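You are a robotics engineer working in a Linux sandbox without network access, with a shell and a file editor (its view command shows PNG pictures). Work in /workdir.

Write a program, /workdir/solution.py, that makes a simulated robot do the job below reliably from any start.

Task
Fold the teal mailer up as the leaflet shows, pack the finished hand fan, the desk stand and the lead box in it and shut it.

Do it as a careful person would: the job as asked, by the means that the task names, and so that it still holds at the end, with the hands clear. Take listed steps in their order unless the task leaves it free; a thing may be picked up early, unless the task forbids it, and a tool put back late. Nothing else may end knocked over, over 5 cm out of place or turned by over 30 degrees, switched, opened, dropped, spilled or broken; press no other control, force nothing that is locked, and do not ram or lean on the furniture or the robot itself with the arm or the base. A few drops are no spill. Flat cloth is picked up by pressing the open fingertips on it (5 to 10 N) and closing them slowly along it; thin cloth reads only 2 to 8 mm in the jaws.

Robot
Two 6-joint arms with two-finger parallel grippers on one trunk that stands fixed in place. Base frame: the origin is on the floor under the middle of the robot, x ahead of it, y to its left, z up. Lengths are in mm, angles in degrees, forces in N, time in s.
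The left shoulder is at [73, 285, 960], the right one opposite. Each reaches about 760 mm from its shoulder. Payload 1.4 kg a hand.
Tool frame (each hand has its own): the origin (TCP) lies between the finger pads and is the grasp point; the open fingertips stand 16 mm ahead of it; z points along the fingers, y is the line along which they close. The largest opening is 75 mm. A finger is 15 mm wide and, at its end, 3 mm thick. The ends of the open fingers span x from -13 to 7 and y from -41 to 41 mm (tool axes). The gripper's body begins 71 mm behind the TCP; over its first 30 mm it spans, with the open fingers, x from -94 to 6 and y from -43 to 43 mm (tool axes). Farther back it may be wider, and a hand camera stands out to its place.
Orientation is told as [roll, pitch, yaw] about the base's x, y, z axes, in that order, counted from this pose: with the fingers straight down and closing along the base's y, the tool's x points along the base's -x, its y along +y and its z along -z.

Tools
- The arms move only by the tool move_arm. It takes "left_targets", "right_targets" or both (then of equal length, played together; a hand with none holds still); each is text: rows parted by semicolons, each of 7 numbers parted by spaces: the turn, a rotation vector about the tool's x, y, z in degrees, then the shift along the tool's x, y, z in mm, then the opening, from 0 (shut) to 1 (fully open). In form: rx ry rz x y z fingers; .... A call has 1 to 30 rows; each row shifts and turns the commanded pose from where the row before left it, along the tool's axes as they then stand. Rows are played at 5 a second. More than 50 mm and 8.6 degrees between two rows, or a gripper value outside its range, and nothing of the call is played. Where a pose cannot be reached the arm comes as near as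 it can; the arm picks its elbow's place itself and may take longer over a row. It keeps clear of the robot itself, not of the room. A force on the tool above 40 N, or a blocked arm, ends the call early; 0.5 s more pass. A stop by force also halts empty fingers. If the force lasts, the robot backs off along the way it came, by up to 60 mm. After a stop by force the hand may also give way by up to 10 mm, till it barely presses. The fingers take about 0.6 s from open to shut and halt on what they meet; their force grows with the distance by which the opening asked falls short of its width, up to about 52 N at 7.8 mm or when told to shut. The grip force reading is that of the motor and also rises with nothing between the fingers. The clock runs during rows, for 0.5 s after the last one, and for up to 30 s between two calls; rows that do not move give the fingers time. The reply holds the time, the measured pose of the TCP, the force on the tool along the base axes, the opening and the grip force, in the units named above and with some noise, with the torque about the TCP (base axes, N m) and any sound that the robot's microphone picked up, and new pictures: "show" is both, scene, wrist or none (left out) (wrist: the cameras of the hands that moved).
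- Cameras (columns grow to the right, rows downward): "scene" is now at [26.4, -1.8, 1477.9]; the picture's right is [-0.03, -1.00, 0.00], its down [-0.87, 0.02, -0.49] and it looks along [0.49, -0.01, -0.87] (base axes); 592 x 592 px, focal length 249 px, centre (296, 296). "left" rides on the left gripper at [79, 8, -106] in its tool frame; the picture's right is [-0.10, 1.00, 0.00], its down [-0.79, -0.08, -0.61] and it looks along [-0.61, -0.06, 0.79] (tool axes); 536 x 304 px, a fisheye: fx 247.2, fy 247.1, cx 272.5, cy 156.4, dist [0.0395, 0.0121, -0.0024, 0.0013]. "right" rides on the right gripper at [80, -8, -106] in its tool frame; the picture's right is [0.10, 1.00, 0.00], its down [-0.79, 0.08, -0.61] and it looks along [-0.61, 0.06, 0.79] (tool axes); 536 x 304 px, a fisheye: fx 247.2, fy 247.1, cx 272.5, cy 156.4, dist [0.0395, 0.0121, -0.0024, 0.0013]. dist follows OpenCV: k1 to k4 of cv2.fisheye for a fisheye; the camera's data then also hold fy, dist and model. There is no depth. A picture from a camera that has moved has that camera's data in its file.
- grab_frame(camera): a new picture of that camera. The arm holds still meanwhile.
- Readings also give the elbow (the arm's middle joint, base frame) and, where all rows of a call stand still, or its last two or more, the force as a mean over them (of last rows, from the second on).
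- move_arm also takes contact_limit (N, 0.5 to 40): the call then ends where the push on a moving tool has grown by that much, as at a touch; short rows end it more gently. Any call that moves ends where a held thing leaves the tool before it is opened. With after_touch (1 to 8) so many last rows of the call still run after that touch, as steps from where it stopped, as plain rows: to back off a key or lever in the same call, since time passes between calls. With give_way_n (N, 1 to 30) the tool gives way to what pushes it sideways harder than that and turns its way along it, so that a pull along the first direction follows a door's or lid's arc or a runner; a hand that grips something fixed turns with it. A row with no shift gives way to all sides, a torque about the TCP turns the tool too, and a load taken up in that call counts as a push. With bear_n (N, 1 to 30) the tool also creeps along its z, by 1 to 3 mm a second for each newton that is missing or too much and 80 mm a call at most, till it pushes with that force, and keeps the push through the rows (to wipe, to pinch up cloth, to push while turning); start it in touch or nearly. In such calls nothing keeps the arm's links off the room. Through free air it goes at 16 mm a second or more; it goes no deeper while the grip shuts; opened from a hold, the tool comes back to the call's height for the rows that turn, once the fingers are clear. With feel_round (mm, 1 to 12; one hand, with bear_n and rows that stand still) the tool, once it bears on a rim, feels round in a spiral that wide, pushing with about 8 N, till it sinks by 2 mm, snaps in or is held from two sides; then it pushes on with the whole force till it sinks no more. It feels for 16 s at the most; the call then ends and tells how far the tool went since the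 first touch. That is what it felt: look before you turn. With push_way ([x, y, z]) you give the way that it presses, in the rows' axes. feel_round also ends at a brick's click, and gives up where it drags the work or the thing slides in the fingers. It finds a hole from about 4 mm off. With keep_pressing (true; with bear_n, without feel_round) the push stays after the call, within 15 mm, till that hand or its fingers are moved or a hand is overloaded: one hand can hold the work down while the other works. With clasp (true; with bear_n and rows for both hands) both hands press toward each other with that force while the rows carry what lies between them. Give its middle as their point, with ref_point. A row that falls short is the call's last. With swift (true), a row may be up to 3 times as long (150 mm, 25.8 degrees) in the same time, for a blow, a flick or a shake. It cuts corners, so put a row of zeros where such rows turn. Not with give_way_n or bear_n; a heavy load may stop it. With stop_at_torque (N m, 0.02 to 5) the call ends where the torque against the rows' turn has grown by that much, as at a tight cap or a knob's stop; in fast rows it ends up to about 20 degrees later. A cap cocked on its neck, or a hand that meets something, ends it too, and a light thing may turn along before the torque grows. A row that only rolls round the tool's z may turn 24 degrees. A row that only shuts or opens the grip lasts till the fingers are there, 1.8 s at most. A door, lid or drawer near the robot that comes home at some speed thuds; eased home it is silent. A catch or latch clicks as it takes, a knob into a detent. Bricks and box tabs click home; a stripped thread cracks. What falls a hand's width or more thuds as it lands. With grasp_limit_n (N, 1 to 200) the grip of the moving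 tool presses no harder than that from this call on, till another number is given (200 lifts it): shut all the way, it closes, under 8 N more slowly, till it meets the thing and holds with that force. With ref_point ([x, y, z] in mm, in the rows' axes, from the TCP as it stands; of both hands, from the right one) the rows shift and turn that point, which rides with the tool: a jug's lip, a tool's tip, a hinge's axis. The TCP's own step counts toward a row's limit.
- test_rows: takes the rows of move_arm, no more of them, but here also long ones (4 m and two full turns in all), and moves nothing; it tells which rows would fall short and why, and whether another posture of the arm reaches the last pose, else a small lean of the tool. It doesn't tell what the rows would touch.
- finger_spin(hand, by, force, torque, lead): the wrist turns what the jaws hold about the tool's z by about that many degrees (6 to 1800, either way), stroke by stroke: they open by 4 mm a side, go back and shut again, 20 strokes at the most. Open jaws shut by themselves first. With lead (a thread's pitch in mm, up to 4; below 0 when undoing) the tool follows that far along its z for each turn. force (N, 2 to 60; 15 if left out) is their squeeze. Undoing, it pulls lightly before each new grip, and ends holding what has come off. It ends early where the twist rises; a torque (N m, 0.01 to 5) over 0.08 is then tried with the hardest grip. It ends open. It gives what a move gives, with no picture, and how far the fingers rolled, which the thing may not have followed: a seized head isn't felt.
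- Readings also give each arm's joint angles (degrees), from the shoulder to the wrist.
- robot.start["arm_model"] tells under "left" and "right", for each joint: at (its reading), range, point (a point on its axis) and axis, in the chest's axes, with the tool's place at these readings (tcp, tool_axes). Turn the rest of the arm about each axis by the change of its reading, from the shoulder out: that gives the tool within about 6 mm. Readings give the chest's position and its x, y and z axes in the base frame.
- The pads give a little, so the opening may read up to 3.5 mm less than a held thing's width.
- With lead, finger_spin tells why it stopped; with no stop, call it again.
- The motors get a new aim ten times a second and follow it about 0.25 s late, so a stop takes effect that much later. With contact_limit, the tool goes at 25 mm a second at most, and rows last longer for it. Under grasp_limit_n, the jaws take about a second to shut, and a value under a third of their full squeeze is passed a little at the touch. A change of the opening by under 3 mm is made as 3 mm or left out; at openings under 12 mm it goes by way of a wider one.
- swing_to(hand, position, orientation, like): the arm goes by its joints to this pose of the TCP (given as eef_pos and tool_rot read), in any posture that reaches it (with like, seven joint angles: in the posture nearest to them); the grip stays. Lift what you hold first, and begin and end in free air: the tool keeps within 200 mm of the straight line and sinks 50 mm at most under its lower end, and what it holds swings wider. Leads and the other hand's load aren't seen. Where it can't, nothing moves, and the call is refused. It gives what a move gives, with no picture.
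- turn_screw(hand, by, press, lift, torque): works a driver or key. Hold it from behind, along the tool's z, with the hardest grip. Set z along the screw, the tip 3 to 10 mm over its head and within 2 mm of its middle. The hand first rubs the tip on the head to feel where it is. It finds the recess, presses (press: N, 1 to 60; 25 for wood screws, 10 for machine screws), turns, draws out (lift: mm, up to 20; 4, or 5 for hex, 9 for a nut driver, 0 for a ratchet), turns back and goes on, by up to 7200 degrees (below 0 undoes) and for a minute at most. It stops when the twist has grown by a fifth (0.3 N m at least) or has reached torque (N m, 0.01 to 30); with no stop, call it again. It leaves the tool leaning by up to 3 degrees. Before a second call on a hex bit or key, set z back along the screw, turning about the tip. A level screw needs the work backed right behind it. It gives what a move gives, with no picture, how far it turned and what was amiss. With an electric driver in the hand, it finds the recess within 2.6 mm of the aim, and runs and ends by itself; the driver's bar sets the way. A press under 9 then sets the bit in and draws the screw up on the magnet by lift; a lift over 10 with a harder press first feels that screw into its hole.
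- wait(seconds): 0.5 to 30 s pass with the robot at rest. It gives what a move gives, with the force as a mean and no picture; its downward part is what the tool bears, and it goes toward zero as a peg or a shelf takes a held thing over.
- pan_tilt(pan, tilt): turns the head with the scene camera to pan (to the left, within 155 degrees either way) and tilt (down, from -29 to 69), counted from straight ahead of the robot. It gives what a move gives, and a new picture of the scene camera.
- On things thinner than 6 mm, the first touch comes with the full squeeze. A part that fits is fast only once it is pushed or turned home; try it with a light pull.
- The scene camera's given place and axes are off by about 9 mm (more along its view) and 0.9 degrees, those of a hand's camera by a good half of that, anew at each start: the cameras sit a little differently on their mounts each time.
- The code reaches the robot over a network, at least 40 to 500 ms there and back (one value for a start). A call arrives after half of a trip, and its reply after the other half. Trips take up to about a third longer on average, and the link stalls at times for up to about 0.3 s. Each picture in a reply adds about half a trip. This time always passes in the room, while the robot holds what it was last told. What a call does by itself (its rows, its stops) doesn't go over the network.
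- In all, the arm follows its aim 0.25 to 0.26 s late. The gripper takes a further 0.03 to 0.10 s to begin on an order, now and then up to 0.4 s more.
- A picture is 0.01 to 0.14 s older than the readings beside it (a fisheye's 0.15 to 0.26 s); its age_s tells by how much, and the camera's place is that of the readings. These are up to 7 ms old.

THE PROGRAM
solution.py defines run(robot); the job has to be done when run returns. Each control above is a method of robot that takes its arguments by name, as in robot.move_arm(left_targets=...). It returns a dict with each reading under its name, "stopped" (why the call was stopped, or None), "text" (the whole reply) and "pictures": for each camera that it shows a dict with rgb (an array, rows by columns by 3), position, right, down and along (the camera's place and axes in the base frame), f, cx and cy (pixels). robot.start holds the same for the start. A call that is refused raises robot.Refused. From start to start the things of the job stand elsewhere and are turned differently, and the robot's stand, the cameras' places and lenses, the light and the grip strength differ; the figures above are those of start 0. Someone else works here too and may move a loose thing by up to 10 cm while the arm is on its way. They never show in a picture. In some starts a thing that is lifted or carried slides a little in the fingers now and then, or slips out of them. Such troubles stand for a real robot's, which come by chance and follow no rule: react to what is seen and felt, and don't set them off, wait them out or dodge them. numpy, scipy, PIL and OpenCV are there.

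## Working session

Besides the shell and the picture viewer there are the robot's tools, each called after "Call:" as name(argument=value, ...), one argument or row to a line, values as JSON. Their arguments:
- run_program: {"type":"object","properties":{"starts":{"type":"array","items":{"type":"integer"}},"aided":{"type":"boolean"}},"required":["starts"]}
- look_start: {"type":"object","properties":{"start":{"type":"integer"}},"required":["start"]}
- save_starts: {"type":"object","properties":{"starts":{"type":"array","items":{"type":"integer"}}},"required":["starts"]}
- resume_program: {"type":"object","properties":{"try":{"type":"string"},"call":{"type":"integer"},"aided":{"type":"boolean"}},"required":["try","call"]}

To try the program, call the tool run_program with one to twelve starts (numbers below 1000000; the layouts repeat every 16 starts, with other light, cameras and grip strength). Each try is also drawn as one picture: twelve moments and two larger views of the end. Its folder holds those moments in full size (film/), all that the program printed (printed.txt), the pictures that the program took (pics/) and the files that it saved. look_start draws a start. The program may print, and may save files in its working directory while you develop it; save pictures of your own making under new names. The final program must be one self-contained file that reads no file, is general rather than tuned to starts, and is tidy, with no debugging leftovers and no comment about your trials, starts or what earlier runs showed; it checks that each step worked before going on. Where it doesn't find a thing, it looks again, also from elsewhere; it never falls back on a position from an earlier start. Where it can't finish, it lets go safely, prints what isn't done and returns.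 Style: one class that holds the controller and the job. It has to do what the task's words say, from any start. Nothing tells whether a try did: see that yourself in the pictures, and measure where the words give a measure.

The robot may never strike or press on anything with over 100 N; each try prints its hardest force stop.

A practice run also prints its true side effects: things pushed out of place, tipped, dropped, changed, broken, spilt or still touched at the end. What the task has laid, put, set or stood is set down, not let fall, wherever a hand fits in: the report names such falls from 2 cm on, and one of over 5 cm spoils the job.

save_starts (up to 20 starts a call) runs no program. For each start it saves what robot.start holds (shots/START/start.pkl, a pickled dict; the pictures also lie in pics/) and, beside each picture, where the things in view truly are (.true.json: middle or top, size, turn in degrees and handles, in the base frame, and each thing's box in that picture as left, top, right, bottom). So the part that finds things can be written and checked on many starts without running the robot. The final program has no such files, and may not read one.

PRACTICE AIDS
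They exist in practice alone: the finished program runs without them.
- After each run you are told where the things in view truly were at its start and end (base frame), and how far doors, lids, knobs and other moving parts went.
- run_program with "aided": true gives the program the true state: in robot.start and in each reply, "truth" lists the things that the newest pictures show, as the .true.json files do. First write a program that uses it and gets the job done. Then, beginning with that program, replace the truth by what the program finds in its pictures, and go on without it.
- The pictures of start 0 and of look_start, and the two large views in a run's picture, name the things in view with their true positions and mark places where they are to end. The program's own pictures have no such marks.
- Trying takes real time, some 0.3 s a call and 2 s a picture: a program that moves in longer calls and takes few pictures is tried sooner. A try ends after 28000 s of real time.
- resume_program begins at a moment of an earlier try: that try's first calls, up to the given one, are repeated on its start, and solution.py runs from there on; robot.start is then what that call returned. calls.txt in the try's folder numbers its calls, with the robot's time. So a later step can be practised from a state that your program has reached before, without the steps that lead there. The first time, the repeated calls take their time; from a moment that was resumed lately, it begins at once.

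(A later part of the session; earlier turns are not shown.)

```bash
cd /workdir; cat dev/final.py | head -60; cat dev/dbg.py | head -120; wc -l dev/g*.py; cat dev/e60.py | head -40
```

```text
#!/usr/bin/env python3
# builds the clean solution.py (or the file named) from dev/g*.py
import glob,re,ast,sys,builtins
src=''.join(open(f).read() for f in sorted(glob.glob('/workdir/dev/g[0-8].py')))
hook=re.compile(r'\s*self\.(note_step|two|items|mark|debug|located|spotted|seated|traced)\(')
lines=[l for l in src.split('\n') if not hook.match(l)]
src='\n'.join(lines).rstrip('\n')+'\n\n\ndef run(robot):\n    MailerJob(robot).do_job()\n'
src=re.sub(r'([^\n])\n(    (?:def |@staticmethod))',lambda m:m.group(0) if re.search(r'(@staticmethod|:|""")$',src[:m.start()+1].rsplit('\n',1)[-1]) and True else m.group(1)+'\n\n'+m.group(2),src)
tree=ast.parse(src)
open(sys.argv[1] if len(sys.argv)>1 else '/workdir/solution.py','w').write(src)
# unused names
attrs={n.attr for n in ast.walk(tree) if isinstance(n,ast.Attribute) and isinstance(n.ctx,ast.Load)}
names={n.id for n in ast.walk(tree) if isinstance(n,ast.Name) and isinstance(n.ctx,ast.Load)}
cls=[n for n in tree.body if isinstance(n,ast.ClassDef)][0]
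methods={f.name for f in cls.body if isinstance(f,ast.FunctionDef)}
stored={n.attr for n in ast.walk(tree) if isinstance(n,ast.Attribute) and isinstance(n.ctx,ast.Store)}
print('unused methods',methods-attrs-{'__init__'},'unused attrs',stored-attrs)
print('unknown self.',{n.attr for n in ast.walk(tree) if isinstance(n,ast.Attribute) and isinstance(n.value,ast.Name) and n.value.id=='self'}-methods-stored)
top={n.name for n in tree.body if isinstance(n,(ast.FunctionDef,ast.ClassDef))}|{t.id for n in tree.body if isinstance(n,ast.Assign) for t in ast.walk(n) if isinstance(t,ast.Name) and isinstance(t.ctx,ast.Store)}|{(a.asname or a.name) for n in tree.body if isinstance(n,(ast.Import,ast.ImportFrom)) for a in n.names}
print('unused top',top-names-{'run'})
for f in [n for n in tree.body if isinstance(n,ast.FunctionDef)]+[n for n in cls.body if isinstance(n,ast.FunctionDef)]:
    st={n.id for n in ast.walk(f) if isinstance(n,ast.Name) and isinstance(n.ctx,ast.Store)}|{a.arg for n in ast.walk(f) if isinstance(n,ast.arguments) for a in n.args+n.kwonlyargs+[x for x in (n.vararg,n.kwarg) if x]}|{n.name for n in ast.walk(f) if isinstance(n,(ast.FunctionDef,ast.ExceptHandler)) and n is not f and n.name}
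    ld={n.id for n in ast.walk(f) if isinstance(n,ast.Name) and isinstance(n.ctx,ast.Load)}
    if st-ld-{'_','self'}: print(f.name,'unused',st-ld-{'_','self'})
    if ld-st-top-set(dir(builtins)): print(f.name,'UNDEFINED',ld-st-top-set(dir(builtins)))
print(len(src.split('\n')),'lines; longest',sorted(map(len,src.split('\n')))[-5:],'over 120:',sum(len(l)>120 for l in src.split('\n')))
import pickle, time, base64
np.set_printoptions(precision=1, suppress=True, linewidth=200)
_log=open('log.txt','w')
def print(*a):
    _log.write(' '.join(map(str,a))+'\n'); _log.flush()
ACTIVE=0
class Dev(MailerJob):
    ncall=0; tough=1
    def __init__(s,robot,state=None):
        s.truth={}; s.rec=[]; s.snaps={}
        super().__init__(robot); s.note(robot.start)
        if state:
            s.__dict__.update(pickle.loads(base64.b64decode(state)))
    def note(s,r):
        for t in (r.get('truth') or []) if r.get('pictures') else []: s.truth[t['name'].replace('teal mailer ','').replace('finished ','')]=dict(t,t=r.get('t'),n=s.ncall+1)
    def snap(s):
        s.snaps[s.ncall]=pickle.dumps({k:v for k,v in s.__dict__.items() if k not in('robot','reading','rec','snaps','play')})
    def call(s,control,**a):
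        r=super().call(control,**a); s.note(r); s.ncall+=1
        extra=[l for l in r['text'].split('\n') if not l.startswith(('t:','left_','right_','chest','head','left joints','right joints','stops so far'))]
        if r.get('stopped') or (extra and control!='grab_frame'): print('  #',s.ncall,re.sub(r'the commanded pose is now the measured one|.the readings are from after the stop.|approached as far as the arm can: |the force on the tool passed its limit','',' '.join(extra) or r.get('stopped'))[:150])
        s.rec.append(dict(n=s.ncall,control=control,args=a,cmd=dict(s.command),goal=dict(s.goal),push=dict(s.push),heading=dict(s.heading),r={k:v for k,v in r.items() if k!='pictures'},pics={k:{a:b for a,b in v.items() if a!='rgb'} for k,v in r.get('pictures',{}).items()},box=(s.origin,s.yaw)))
        if (r.get('stopped') and 'force' in r['stopped'] or 'out of reach' in r['text']) and not getattr(s,'tough',0): raise RuntimeError('stop')
        return r
    def play(s,aims,**o):
        r=super().play(aims,**o); s.rec[-1]['cmd']=dict(s.command); return r
    def mark(s,tag):
        s.snap(); print('== MARK',tag,'call',s.ncall,'t',s.reading['t'])
        want={'back wall':{'back wall':72},'fold_walls':{'back wall':70,'front wall':70},'first side':{f'{s.first} inner wall':75,f'{s.first} outer wall':80},
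              'fold_sides':{'right inner wall':75,'left inner wall':75,'right outer wall':80,'left outer wall':80},'flap':{'tuck flap':45},'wings':{'left lid wing':40,'right lid wing':40},
              'wings in':{'left lid wing':75,'right lid wing':75,'lid':18}}.get(tag,{})
        for k,v in want.items():
            if s.truth and s.truth[k]['n']>s.ncall-4 and s.truth[k]['now']<v and getattr(s,'strict',1): print(f'BAD {tag}: {k} {s.truth[k]["now"]}')
    def save(s):
        pickle.dump(dict(rec=s.rec,snaps=s.snaps),open('rec.pkl','wb'))
    def ang(s,tag=''):
        t=s.reading['t']; m=s.truth.get('teal mailer')
        if not m: return
        short=lambda n:''.join(w[0] for w in n.split())
        print(f'[{s.ncall}]',tag,'| box',*(int(v) for v in m['centre']),int(m['yaw']+90),m['tilt'],' '.join(f"{short(n)}={v['now']:.0f}" for n,v in sorted(s.truth.items()) if 'now' in v and v['t']==t and abs(v['now'])>=1))
    def rep(s,h,spot=(0,0,16)):
        p,R=s.pose(h); g,G=s.goal[h]
        return f"{h[0]} {s.where(h,spot)} e={s.axes().T@(p+R@vec(*spot)-g-G@vec(*spot))} r={np.linalg.norm(to_rotvec(R@G.T)):.1f} F={s.axes().T@vec(*s.reading[h+'_wrist_force'])} o={s.reading[h+'_opening']}"
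    def note_step(s,tag,hand,spot=(0,0,16),cam=None):
        if ACTIVE or tag=='end':
            s.call('grab_frame',camera='scene'); n=s.ncall
            if cam or getattr(s,'wrist',0): s.call('grab_frame',camera=hand)
        s.snap()
        if not s.truth or not (ACTIVE or tag=='end'): return print(f"[{s.ncall}] {tag}:",s.rep(hand,vec(*spot)*vec(1,SIDE[hand],1)))
        m=s.truth['teal mailer']; short=lambda n:''.join(w[0] for w in n.split()).replace('llw','lwing').replace('rlw','rwing')
        t=s.reading['t']
        print(f"[{s.ncall} {t:.0f}s] {tag}:",s.rep(hand,vec(*spot)*vec(1,SIDE[hand],1)),'| box',*(int(v) for v in m['centre']),int(m['yaw']+90),m['tilt'],' '.join(f"{short(k)}={v['now']:.0f}" for k,v in sorted(s.truth.items()) if 'now' in v and v.get('n',0)>=n and abs(v['now'])>=2),s.tabs())
    def tabs(s):
        out=''
        for h in HANDS:
            try: a=np.cumsum([s.truth[f'{h} {n}']['now'] for n in ('outer wall','wall top','inner wall')])
            except KeyError: continue
            if a[2]>240: out+=f" tab{h[0]}={113.3+vec(65,6.7,67)@np.cos(np.radians(a)):.1f},{1.5+vec(65,6.7,67)@np.sin(np.radians(a)):.1f}"
        return out
    def debug(s,*a): print(*a)
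    def traced(s,e):
        import traceback; print('EXC' if type(e)!=RuntimeError else 'at',repr(e),[f'{f.name}:{f.lineno}' for f in traceback.extract_tb(e.__traceback__)])
    def truebox(s):
        m=s.truth['teal mailer']; s.origin=vec(*m['centre'][:2],TABLE)+getattr(s,'dO',0); s.yaw=m['yaw']+90+getattr(s,'dY',0)
    def located(s,shown,belied,doubts):
        m=s.truth.get('teal mailer')
        if not m: return print('  locate',s.origin[:2],round(s.yaw,1),round(shown,2),round(belied,2),{k:round(s.angles[k]) for k in doubts})
        yaw=m['yaw']+90; o=vec(*m['centre'][:2],TABLE)+turn(Z,yaw)@vec(-64*(1-cosd(m['tilt'])),0,0)
        def tr(k): return m['tilt'] if k=='floor' else s.truth.get({'front':'front wall','back':'back wall','flap':'tuck flap'}.get(k,k.replace('_wing',' lid wing').replace('_',' ')),{}).get('now',0)
        print(f'  locate[{s.ncall}] d=',(s.origin-o-getattr(s,'dO',0))[:2],round(s.yaw-yaw-getattr(s,'dY',0),1),'q',round(shown,2),round(belied,2),' '.join(f"{k}={tr(k):.0f}{s.angles[k]-tr(k):+.0f}" for k in doubts),*(() if ACTIVE else ('| box',*(int(v) for v in m['centre']),int(yaw),m['tilt'],' '.join(f"{''.join(w[0] for w in k.split()).replace('llw','lwing').replace('rlw','rwing')}={v['now']:.0f}" for k,v in sorted(s.truth.items()) if 'now' in v and v.get('n',0)>=s.ncall-2 and abs(v['now'])>=2),s.tabs())))
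    def spotted(s,name,pic,x,shown,belied):
        t=s.truth.get(name)
        if not t: return print('  spot',name,pic['name'],x,round(shown,2),round(belied,2))
        per=360 if name==FAN else 180
        print(f'  spot[{s.ncall}]',name,pic['name'],x,'d=',x[:2]-t['centre'][:2]-getattr(s,'dO',vec(0,0))[:2],round((x[2]-t['yaw']+per/2)%per-per/2,1),'q',round(shown,2),round(belied,2))
    def seated(s,name,x,shown,belied,solids,pose):
        t=s.truth.get(name); v=np.vstack(solids(x)); v0=np.vstack(solids(x*0))
        ax=pose[1]@(turn(Y,x[2])@s.seat[1]).T; c=pose[0]-ax@(s.seat[0]+(x[0],0,x[1]))+ax@vec(0,0,{FAN:22,STAND:13,LEAD_BOX:11}[name])
        print(f'  seat[{s.ncall}]',name,x,'q',round(shown,2),round(belied,2),*(('d=',(c-vec(*t['centre'])-getattr(s,'dO',0))@ax,'tilt',t['tilt']) if t else ()))
    def survey(s):
        if s.truth: s.tie()
        super().survey()
    def items(s):
        if not s.truth: return
        m=s.truth['teal mailer']; A=turn(Z,m['yaw']+90)
        print('   items',{n[-4:]:(*((vec(*s.truth[n]['centre'])-vec(*m['centre'][:2],740))@A).round().astype(int).tolist(),int(s.truth[n]['yaw']-m['yaw']-90),s.truth[n]['tilt']) for n in SHAPES if n in s.truth})
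    def two(s,tag,cam=None):
        s.note_step(tag,'left',(0,37.5*s.opening['left']+1,16),cam); print('       ',s.rep('right',(0,-37.5*s.opening['right']-1,16)))
    def tie(s):
        m=s.truth['teal mailer']; s.dO=s.origin-vec(*m['centre'][:2],TABLE); s.dY=s.yaw-m['yaw']-90; print('tie',s.dO,s.dY)
def run(robot):
    s=Dev(robot,globals().get('STATE') if robot.start['t']>1 else None)
    try: exp(s)
    except Exception:
        import traceback,sys; e=sys.exc_info(); print('EXC',repr(e[1]),[f'{f.name}:{f.lineno}' for f in traceback.extract_tb(e[2])])
    s.mark('end'); s.save()
def trace(s,rows=1):
    """Split calls into few rows each and print the truth after every one."""
    whole=s.play
    def play(aims,**o):
        n=len(next(iter(aims.values()))); done=0
        for i in range(0,n,rows):
            r,k=whole({h:a[i:i+rows] for h,a in aims.items()},**o); done+=k
            T={t['name'].replace('teal mailer ',''):t for t in r['truth']}; m=T['teal mailer']
            print(f"   ~{s.ncall} box {m['centre'][0]:.0f} {m['centre'][1]:.0f} {m['yaw']+90:.0f} l={T['lid']['now']:.0f} f={T['tuck flap']['now']:.0f}",'front',s.where('left',(0,-37.5*s.opening['left']-1,16)),'rear',s.where('left',(0,37.5*s.opening['left']+1,16)),'r',s.where('right'),vec(*r['left_wrist_force']).round(),vec(*r['right_wrist_force']).round())
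            if r['stopped']: break
        return r,done
    s.play=play
def untrace(s): del s.play
   328 dev/g0.py
   402 dev/g1.py
   272 dev/g2.py
   229 dev/g3.py
   270 dev/g4.py
   222 dev/g5.py
   135 dev/g6.py
    96 dev/g7.py
    16 dev/geo.py
  1970 total
def exp(s):
    s.snap=lambda:0
    above = s.way('left', (-20, 130, 210), (20, 10, 90), 0.72)
    s.move(left=[above, s.on_flap(11,152,54), s.on_top(35,45,54,off=15)],step=20)
    s.move(left=[s.on_top(60,10,75,2), s.on_top(88,-5,75,7)],step=8); s.call('wait',seconds=4)
    s.move(left=[s.on_top(70,-5,75), s.on_top(70,-5,75,off=45),above],step=10)
    s.shut_lid()
```

```bash
cd /workdir; cat runs/104_start208/calls.txt | sed -n 70,152p | tr '\n' ';'; ls runs/104_start208/pics | grep png | tr '\n' ' '; echo; ls runs/104_start210/pics | grep png | tr '\n' ' '; cat runs/104_start210/pics/005_left.json; sed -n 1195,1365p solution.py
```

```text
70 119.4 s grab_frame;71 124.3 s move_arm;72 125.7 s wait;73 126.0 s grab_frame;74 128.1 s move_arm;75 129.7 s move_arm;76 132.4 s move_arm;77 133.7 s wait;78 134.0 s grab_frame;79 135.7 s move_arm;80 137.4 s move_arm;81 139.0 s move_arm;82 140.9 s move_arm;83 142.2 s wait;84 142.5 s grab_frame;85 144.1 s move_arm;86 146.8 s move_arm;87 147.1 s grab_frame;88 151.1 s move_arm;89 151.4 s grab_frame;90 153.7 s move_arm;91 154.9 s move_arm;92 157.2 s move_arm;93 159.7 s move_arm;94 161.0 s move_arm;95 162.4 s move_arm;96 164.6 s move_arm;97 164.9 s grab_frame;98 167.4 s move_arm;99 167.8 s grab_frame;100 169.7 s move_arm;101 171.0 s move_arm;102 173.1 s move_arm;103 174.6 s move_arm;104 178.1 s move_arm;105 179.4 s move_arm;106 180.8 s move_arm;107 182.0 s move_arm;108 183.5 s move_arm;109 184.9 s move_arm;110 188.0 s move_arm;111 192.3 s move_arm;112 194.1 s wait;113 196.6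 s move_arm;114 197.8 s move_arm;115 199.3 s move_arm;116 200.5 s move_arm;117 202.4 s move_arm;118 204.6 s move_arm;119 209.2 s move_arm;120 211.2 s move_arm;121 212.9 s move_arm;122 215.0 s move_arm;123 219.5 s move_arm;124 219.9 s grab_frame;125 221.9 s move_arm;126 223.1 s move_arm;127 225.3 s move_arm;128 227.2 s move_arm;129 233.1 s move_arm;130 237.0 s wait;131 240.8 s move_arm;132 243.2 s move_arm;133 243.5 s grab_frame;134 246.0 s move_arm;135 247.9 s move_arm;136 249.1 s move_arm;137 250.2 s move_arm;138 251.9 s move_arm;139 254.7 s move_arm;140 257.1 s move_arm;141 259.2 s move_arm;142 263.1 s wait;143 266.3 s move_arm;144 268.4 s move_arm;145 268.7 s grab_frame;146 271.2 s move_arm;147 271.6 s grab_frame;148 275.5 s move_arm;149 277.6 s move_arm;150 279.1 s move_arm;151 280.2 s move_arm;152 283.3 s move_arm;000_left.png 000_right.png 000_scene.png 003_scene.png 005_left.png 009_left.png 013_left.png 016_left.png 020_left.png 024_left.png 028_left.png 032_left.png 035_left.png 040_right.png 044_right.png 048_right.png 052_right.png 055_right.png 059_right.png 063_right.png 067_right.png 071_right.png 075_scene.png 076_scene.png 080_left.png 084_scene.png 087_right.png 091_right.png 097_right.png 104_right.png 107_scene.png 109_scene.png 118_scene.png 120_scene.png 149_scene.png 159_scene.png 172_scene.png 174_scene.png 
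000_left.png 000_right.png 000_scene.png 003_scene.png 005_left.png 009_left.png 013_left.png 017_left.png 021_left.png 025_left.png 029_left.png 033_left.png 036_left.png 041_right.png 046_right.png 050_right.png 054_right.png 058_right.png 061_right.png 065_right.png 070_right.png 074_right.png 077_scene.png 079_left.png 083_left.png 087_left.png 090_left.png 094_left.png 098_left.png 101_left.png 105_left.png 108_left.png 113_right.png 117_right.png 120_right.png 124_right.png 127_right.png 131_right.png 134_right.png 138_right.png 141_right.png 145_scene.png 147_left.png 150_left.png 154_left.png 157_left.png 160_left.png 164_left.png 167_left.png 170_left.png 174_left.png 178_right.png 182_right.png 185_right.png 188_right.png 192_right.png 195_right.png 198_right.png 202_right.png 205_right.png {"position": [162.2, 440.8, 1061.8], "right": [0.1091, 0.994, 0.0081], "down": [0.7718, -0.0899, 0.6294], "along": [0.6264, -0.0625, -0.777], "f": 247.2, "cx": 272.5, "cy": 156.4, "fy": 247.1, "dist": [0.0395, 0.0121, -0.0024, 0.0013], "model": "fisheye", "age_s": 0.238}
    # ------------------------------------------------------------------ the things

    def travel(self, hand, *points, **options):
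        """Go through waypoints in straight lines, turning the hand the way that its joints allow."""
        way, (p0, R0) = [], self.goal[hand]
        for p, R, *rest in points:
            q0, q1 = self.joints_for(hand, p0, R0), self.joints_for(hand, p, R)
            if abs(q1[5] - q0[5]) > 70:
                way += [(p0 + t * (p - p0), forward(hand, q0 + t * (q1 - q0))[1], *rest) for t in (1 / 3, 2 / 3)]
            way.append((p, R, *rest))
            p0, R0 = p, R
        return self.move(**{hand: way}, **{'step': 35, **options})

    @staticmethod
    def grasp(name, flip, pitch, roll):
        """The TCP's pose in a thing's own frame; the fan's x points to the end of its handle."""
        R = turn(X, roll) @ turn(Z, 180 * flip) @ turn(Y, pitch) @ DOWN
        along = max(2, -8 + 38 * math.tan(math.radians(38 + pitch if flip else -pitch))) if name == FAN else 0
        return vec(along, 0, 7 + (12 if name == FAN else 3) * abs(sind(roll))) - 16 * R[:, 2], R

    def reaches(self, name, way, place, axes):
        """Whether the arm gets to a thing that lies so, with this way (flip, pitch, roll) of holding it."""
        p, R = self.grasp(name, *way)
        p, R = place + axes @ p, axes @ R
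        if (name, way) in self.awkward or (p + HAND_CORNERS @ R.T)[:, 2].min() < TABLE + 20 or off_trunk(p, R) < 20:
            return False
        return min(slack(TAKER[name], p - self.error[TAKER[name]][6:9] + up * Z, R) for up in (0, 60)) > 6

    def packing_grasp(self, name, place, axes):
        """The way to hold a thing that lies so for laying it in the box; None where the arm cannot."""
        pitch = 0 if name == FAN else -20
        return next((way for way in ((0, pitch, 0), (1, pitch, 0)) if self.reaches(name, way, place, axes)), None)

    def take(self, name, way):
        """Pick a thing up; where that fails, its place is known anew."""
        def above(back, up=0):
            (place, axes), (p, R) = self.places[name], self.grasp(name, *way)
            return place + axes @ (p - back * R[:, 2] + up * Z), axes @ R

        def stayed(limit):
            place, axes = self.places[name]
            return (self.refit(name, self.shot(hand)) and np.linalg.norm(self.places[name][0] - place) < limit
                    and np.linalg.norm(to_rotvec(self.places[name][1] @ axes.T)) < limit)

        hand, opening, hover = TAKER[name], (WIDTH[name] + (13 if name in self.cramped else 28)) / 75, above(60, 20)
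        reply = self.travel(hand, (*hover, 1.0, np.zeros(3)), hover)
        if not reply['stopped'] and stayed(25):
            p, R = above(0)
            reply = self.move(**{hand: [(*above(45, 5), opening), (p, R)]}, step=10, insist=False, contact_limit=12)
            if reply['stopped']:
                self.cramped ^= {name}
            elif stayed(11):
                self.settle(hand)
                self.move(**{hand: [(p, R, 0)] * 5}, grasp_limit_n=SQUEEZE[name])
                self.carried, self.seat = name, self.grasp(name, *way)
                if self.holds(name) and self.bear(name, (p + LIFT * Z, R), step=12):
                    return True
                self.carried = None
                if self.reading[hand + '_opening'] > 15:
                    self.move(**{hand: [(p, R)]}, step=8, insist=False, contact_limit=6)
                self.move(**{hand: [(*self.goal[hand], opening)] * 3})
            self.move(**{hand: [hover]}, step=20)
        if 'out of reach' in reply['text']:
            self.awkward.add((name, way))
        self.search(name)
        return False

    def holds(self, name):
        return -6 < self.reading[TAKER[name] + '_opening'] - WIDTH[name] < 8

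    def bear(self, name, *points, **options):
        """Carry a thing through waypoints; tells whether it is still in the hand."""
        reply = self.travel(TAKER[name], *points, **options)
        return self.holds(name) and 'left the tool' not in (reply['stopped'] or '')

    def in_the_way(self, name):
        """The map of where a thing would hinder the mailer or the hands that slide and fold it."""
        if 'left_inner' in self.angles:
            return grown(footprint(self.mailer()), 16)
        swept = placed(folded({}), self.work, np.eye(3))
        for t in np.linspace(0, 1, 7):
            swept += placed(folded({}), self.origin + t * (self.flat_place() - self.origin),
                            turn(Z, self.yaw * (1 - t)))
        ahead, wide, narrow = (85, 430, 245) if name == FAN else (80, 372, 200)
        hands = [block(-400, ahead, -wide, wide), block(0, 300, -narrow, narrow)]
        return footprint(placed(hands, self.work, np.eye(3))) | grown(footprint(swept), 4)

    def flat_place(self):
        """Where the blank has room while its lid still lies on the table."""
        return np.minimum(self.work, (self.far - 326, 999, TABLE))

    def parking(self, name):
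        """A way to hold a thing, and a pose out of the way to which that takes it and from which it can be packed."""
        taken = grown(self.in_the_way(name), 3) | ~grown(self.free, -4) | grown(footprint(self.others(name)), 6)
        folded_up = 'left_inner' in self.angles
        best, spots = np.linalg.norm(GROUND - (450, 320 * SIDE[TAKER[name]], TABLE), axis=-1), []
        fingers = block(-20, 20, -WIDTH[name] / 2 - 16, WIDTH[name] / 2 + 16)
        for yaw in range(-180, 180, 15):
            room = cv2.filter2D(taken.astype(np.float32), -1, stencil(SHAPES[name] + [fingers], yaw)) < 0.5
            far = np.where(room, best, np.inf)
            spot = GROUND.reshape(-1, 3)[far.argmin()], turn(Z, yaw)
            way = self.packing_grasp(name, *spot)
            if room.any() and (way or not folded_up):
                spots.append((far.min() + 25 * abs(sind(yaw)) + (40 * way[0] * (name == FAN) if way else 1000),
                              yaw, spot))
        spots = [spot for _, _, spot in sorted(spots)]
        ways = sorted(itertools.product((0, 1), range(-50, 51, 5), range(-25, 26, 5)),
                      key=lambda way: 12 * way[0] * (name == FAN) + abs(way[1] + 5) + 1.5 * abs(way[2]))
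        return next(((way, spot) for way in ways if self.reaches(name, way, *self.places[name])
                     for spot in spots if self.reaches(name, way, *spot)), None)

    def look_at_seat(self, name):
        """See how a carried thing sits in the fingers; tells by how many degrees it has turned in them."""
        def seat(x):
            return start[0] + (x[0], 0, x[1]), turn(Y, x[2]) @ start[1]

        def solids(x):
            axes = R @ seat(x)[1].T
            return placed(SHAPES[name], p - axes @ seat(x)[0], axes)

        hand, start = TAKER[name], self.seat
        picture = self.shot(hand)
        p, R = self.true_pose(hand, picture['joints'], self.error[hand], picture['lag'])
        x, shown, belied = fit_shape(picture, 'lilac', solids, np.zeros(3), vec(8, 3, 6),
                                     grown(self.covered(picture, self.others(name)), 8))
        if shown < 0.15 or belied > 0.45 * shown:
            return 0.0
        self.seat = seat(x)
        return abs(x[2])

    def carrying(self, place, axes, opening=0.0, push=(0, 0, 0)):
        """The waypoint that has the carried thing at this pose."""
        return place + axes @ self.seat[0], axes @ self.seat[1], opening, vec(*push)

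    def put_down(self, name, place, axes):
        """Set the carried thing on the table, and look where it has come to lie."""
        hand, way = TAKER[name], self.carrying
        arrived = self.bear(name, way(place + LIFT * Z, axes), step=28)
        if arrived:
            self.look_at_seat(name)
            arrived = (self.bear(name, way(place + 12 * Z, axes), step=12)
                       and self.bear(name, way(place - Z, axes, push=-1.5 * Z), step=5))
        self.carried, self.places[name] = None, (place, axes)
        if arrived:
            p, R, *_ = way(place, axes)
            self.move(**{hand: [way(place, axes)] + [(p + Z, R, (WIDTH[name] + 28) / 75)] * 3})
            self.move(**{hand: [(p - 60 * R[:, 2] + 20 * Z, R, 1), ()]}, step=20)
        if not (arrived and self.refit(name, self.shot(hand))):
            self.search(name)

    def set_aside(self, name):
        """Move a thing out of the way, turned so that it is easy to take from there; tells whether there was room."""
        plan = self.parking(name)
        if plan is None:
            return False
        if self.take(name, plan[0]):
            self.put_down(name, *plan[1])
        return True

    def clear_room(self):
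        """Set aside the things that lie where the mailer is to be folded."""
        for _ in range(12):
            names = [name for name in SHAPES if (footprint(self.thing(name)) & self.in_the_way(name)).sum() > 3]
            if not names:
                return
            if not any(self.set_aside(name) for name in names):
                break
        raise RuntimeError('there is no room to fold the mailer')

    def lay(self, name, flip):
```

```bash
cd /workdir; cat > /tmp/m3.py <<'E'
import glob,sys,cv2,numpy as np
out=sys.argv[1]; cols=int(sys.argv[2]); scale=float(sys.argv[3]); crop=eval(sys.argv[4])
tiles=[]
for p in sys.argv[5:]:
    im=cv2.imread(p)
    if crop: im=im[crop[1]:crop[3],crop[0]:crop[2]]
    c=cv2.resize(im,None,fx=scale,fy=scale,interpolation=cv2.INTER_CUBIC if scale>1 else cv2.INTER_AREA)
    cv2.putText(c,p.split('/')[-1][:-4],(5,20),0,0.6,(0,0,255),2)
    tiles.append(c)
while len(tiles)%cols: tiles.append(np.zeros_like(tiles[0]))
cv2.imwrite(out,np.vstack([np.hstack(tiles[i:i+cols]) for i in range(0,len(tiles),cols)]))
E
P=runs/104_start210/pics; python3 /tmp/m3.py view/a.png 4 0.75 None $P/0{09,13,17,21,25,29,33,36}_left.png $P/0{46,50,54,58,61,65,70,74}_right.png
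P=runs/104_start208/pics; python3 /tmp/m3.py view/b.png 4 1.4 '(130,150,470,400)' $P/{003,076,084,107,109,118,120,149,159,172,174}_scene.png runs/104_start208/film/11*
```

```text
(no output)
```

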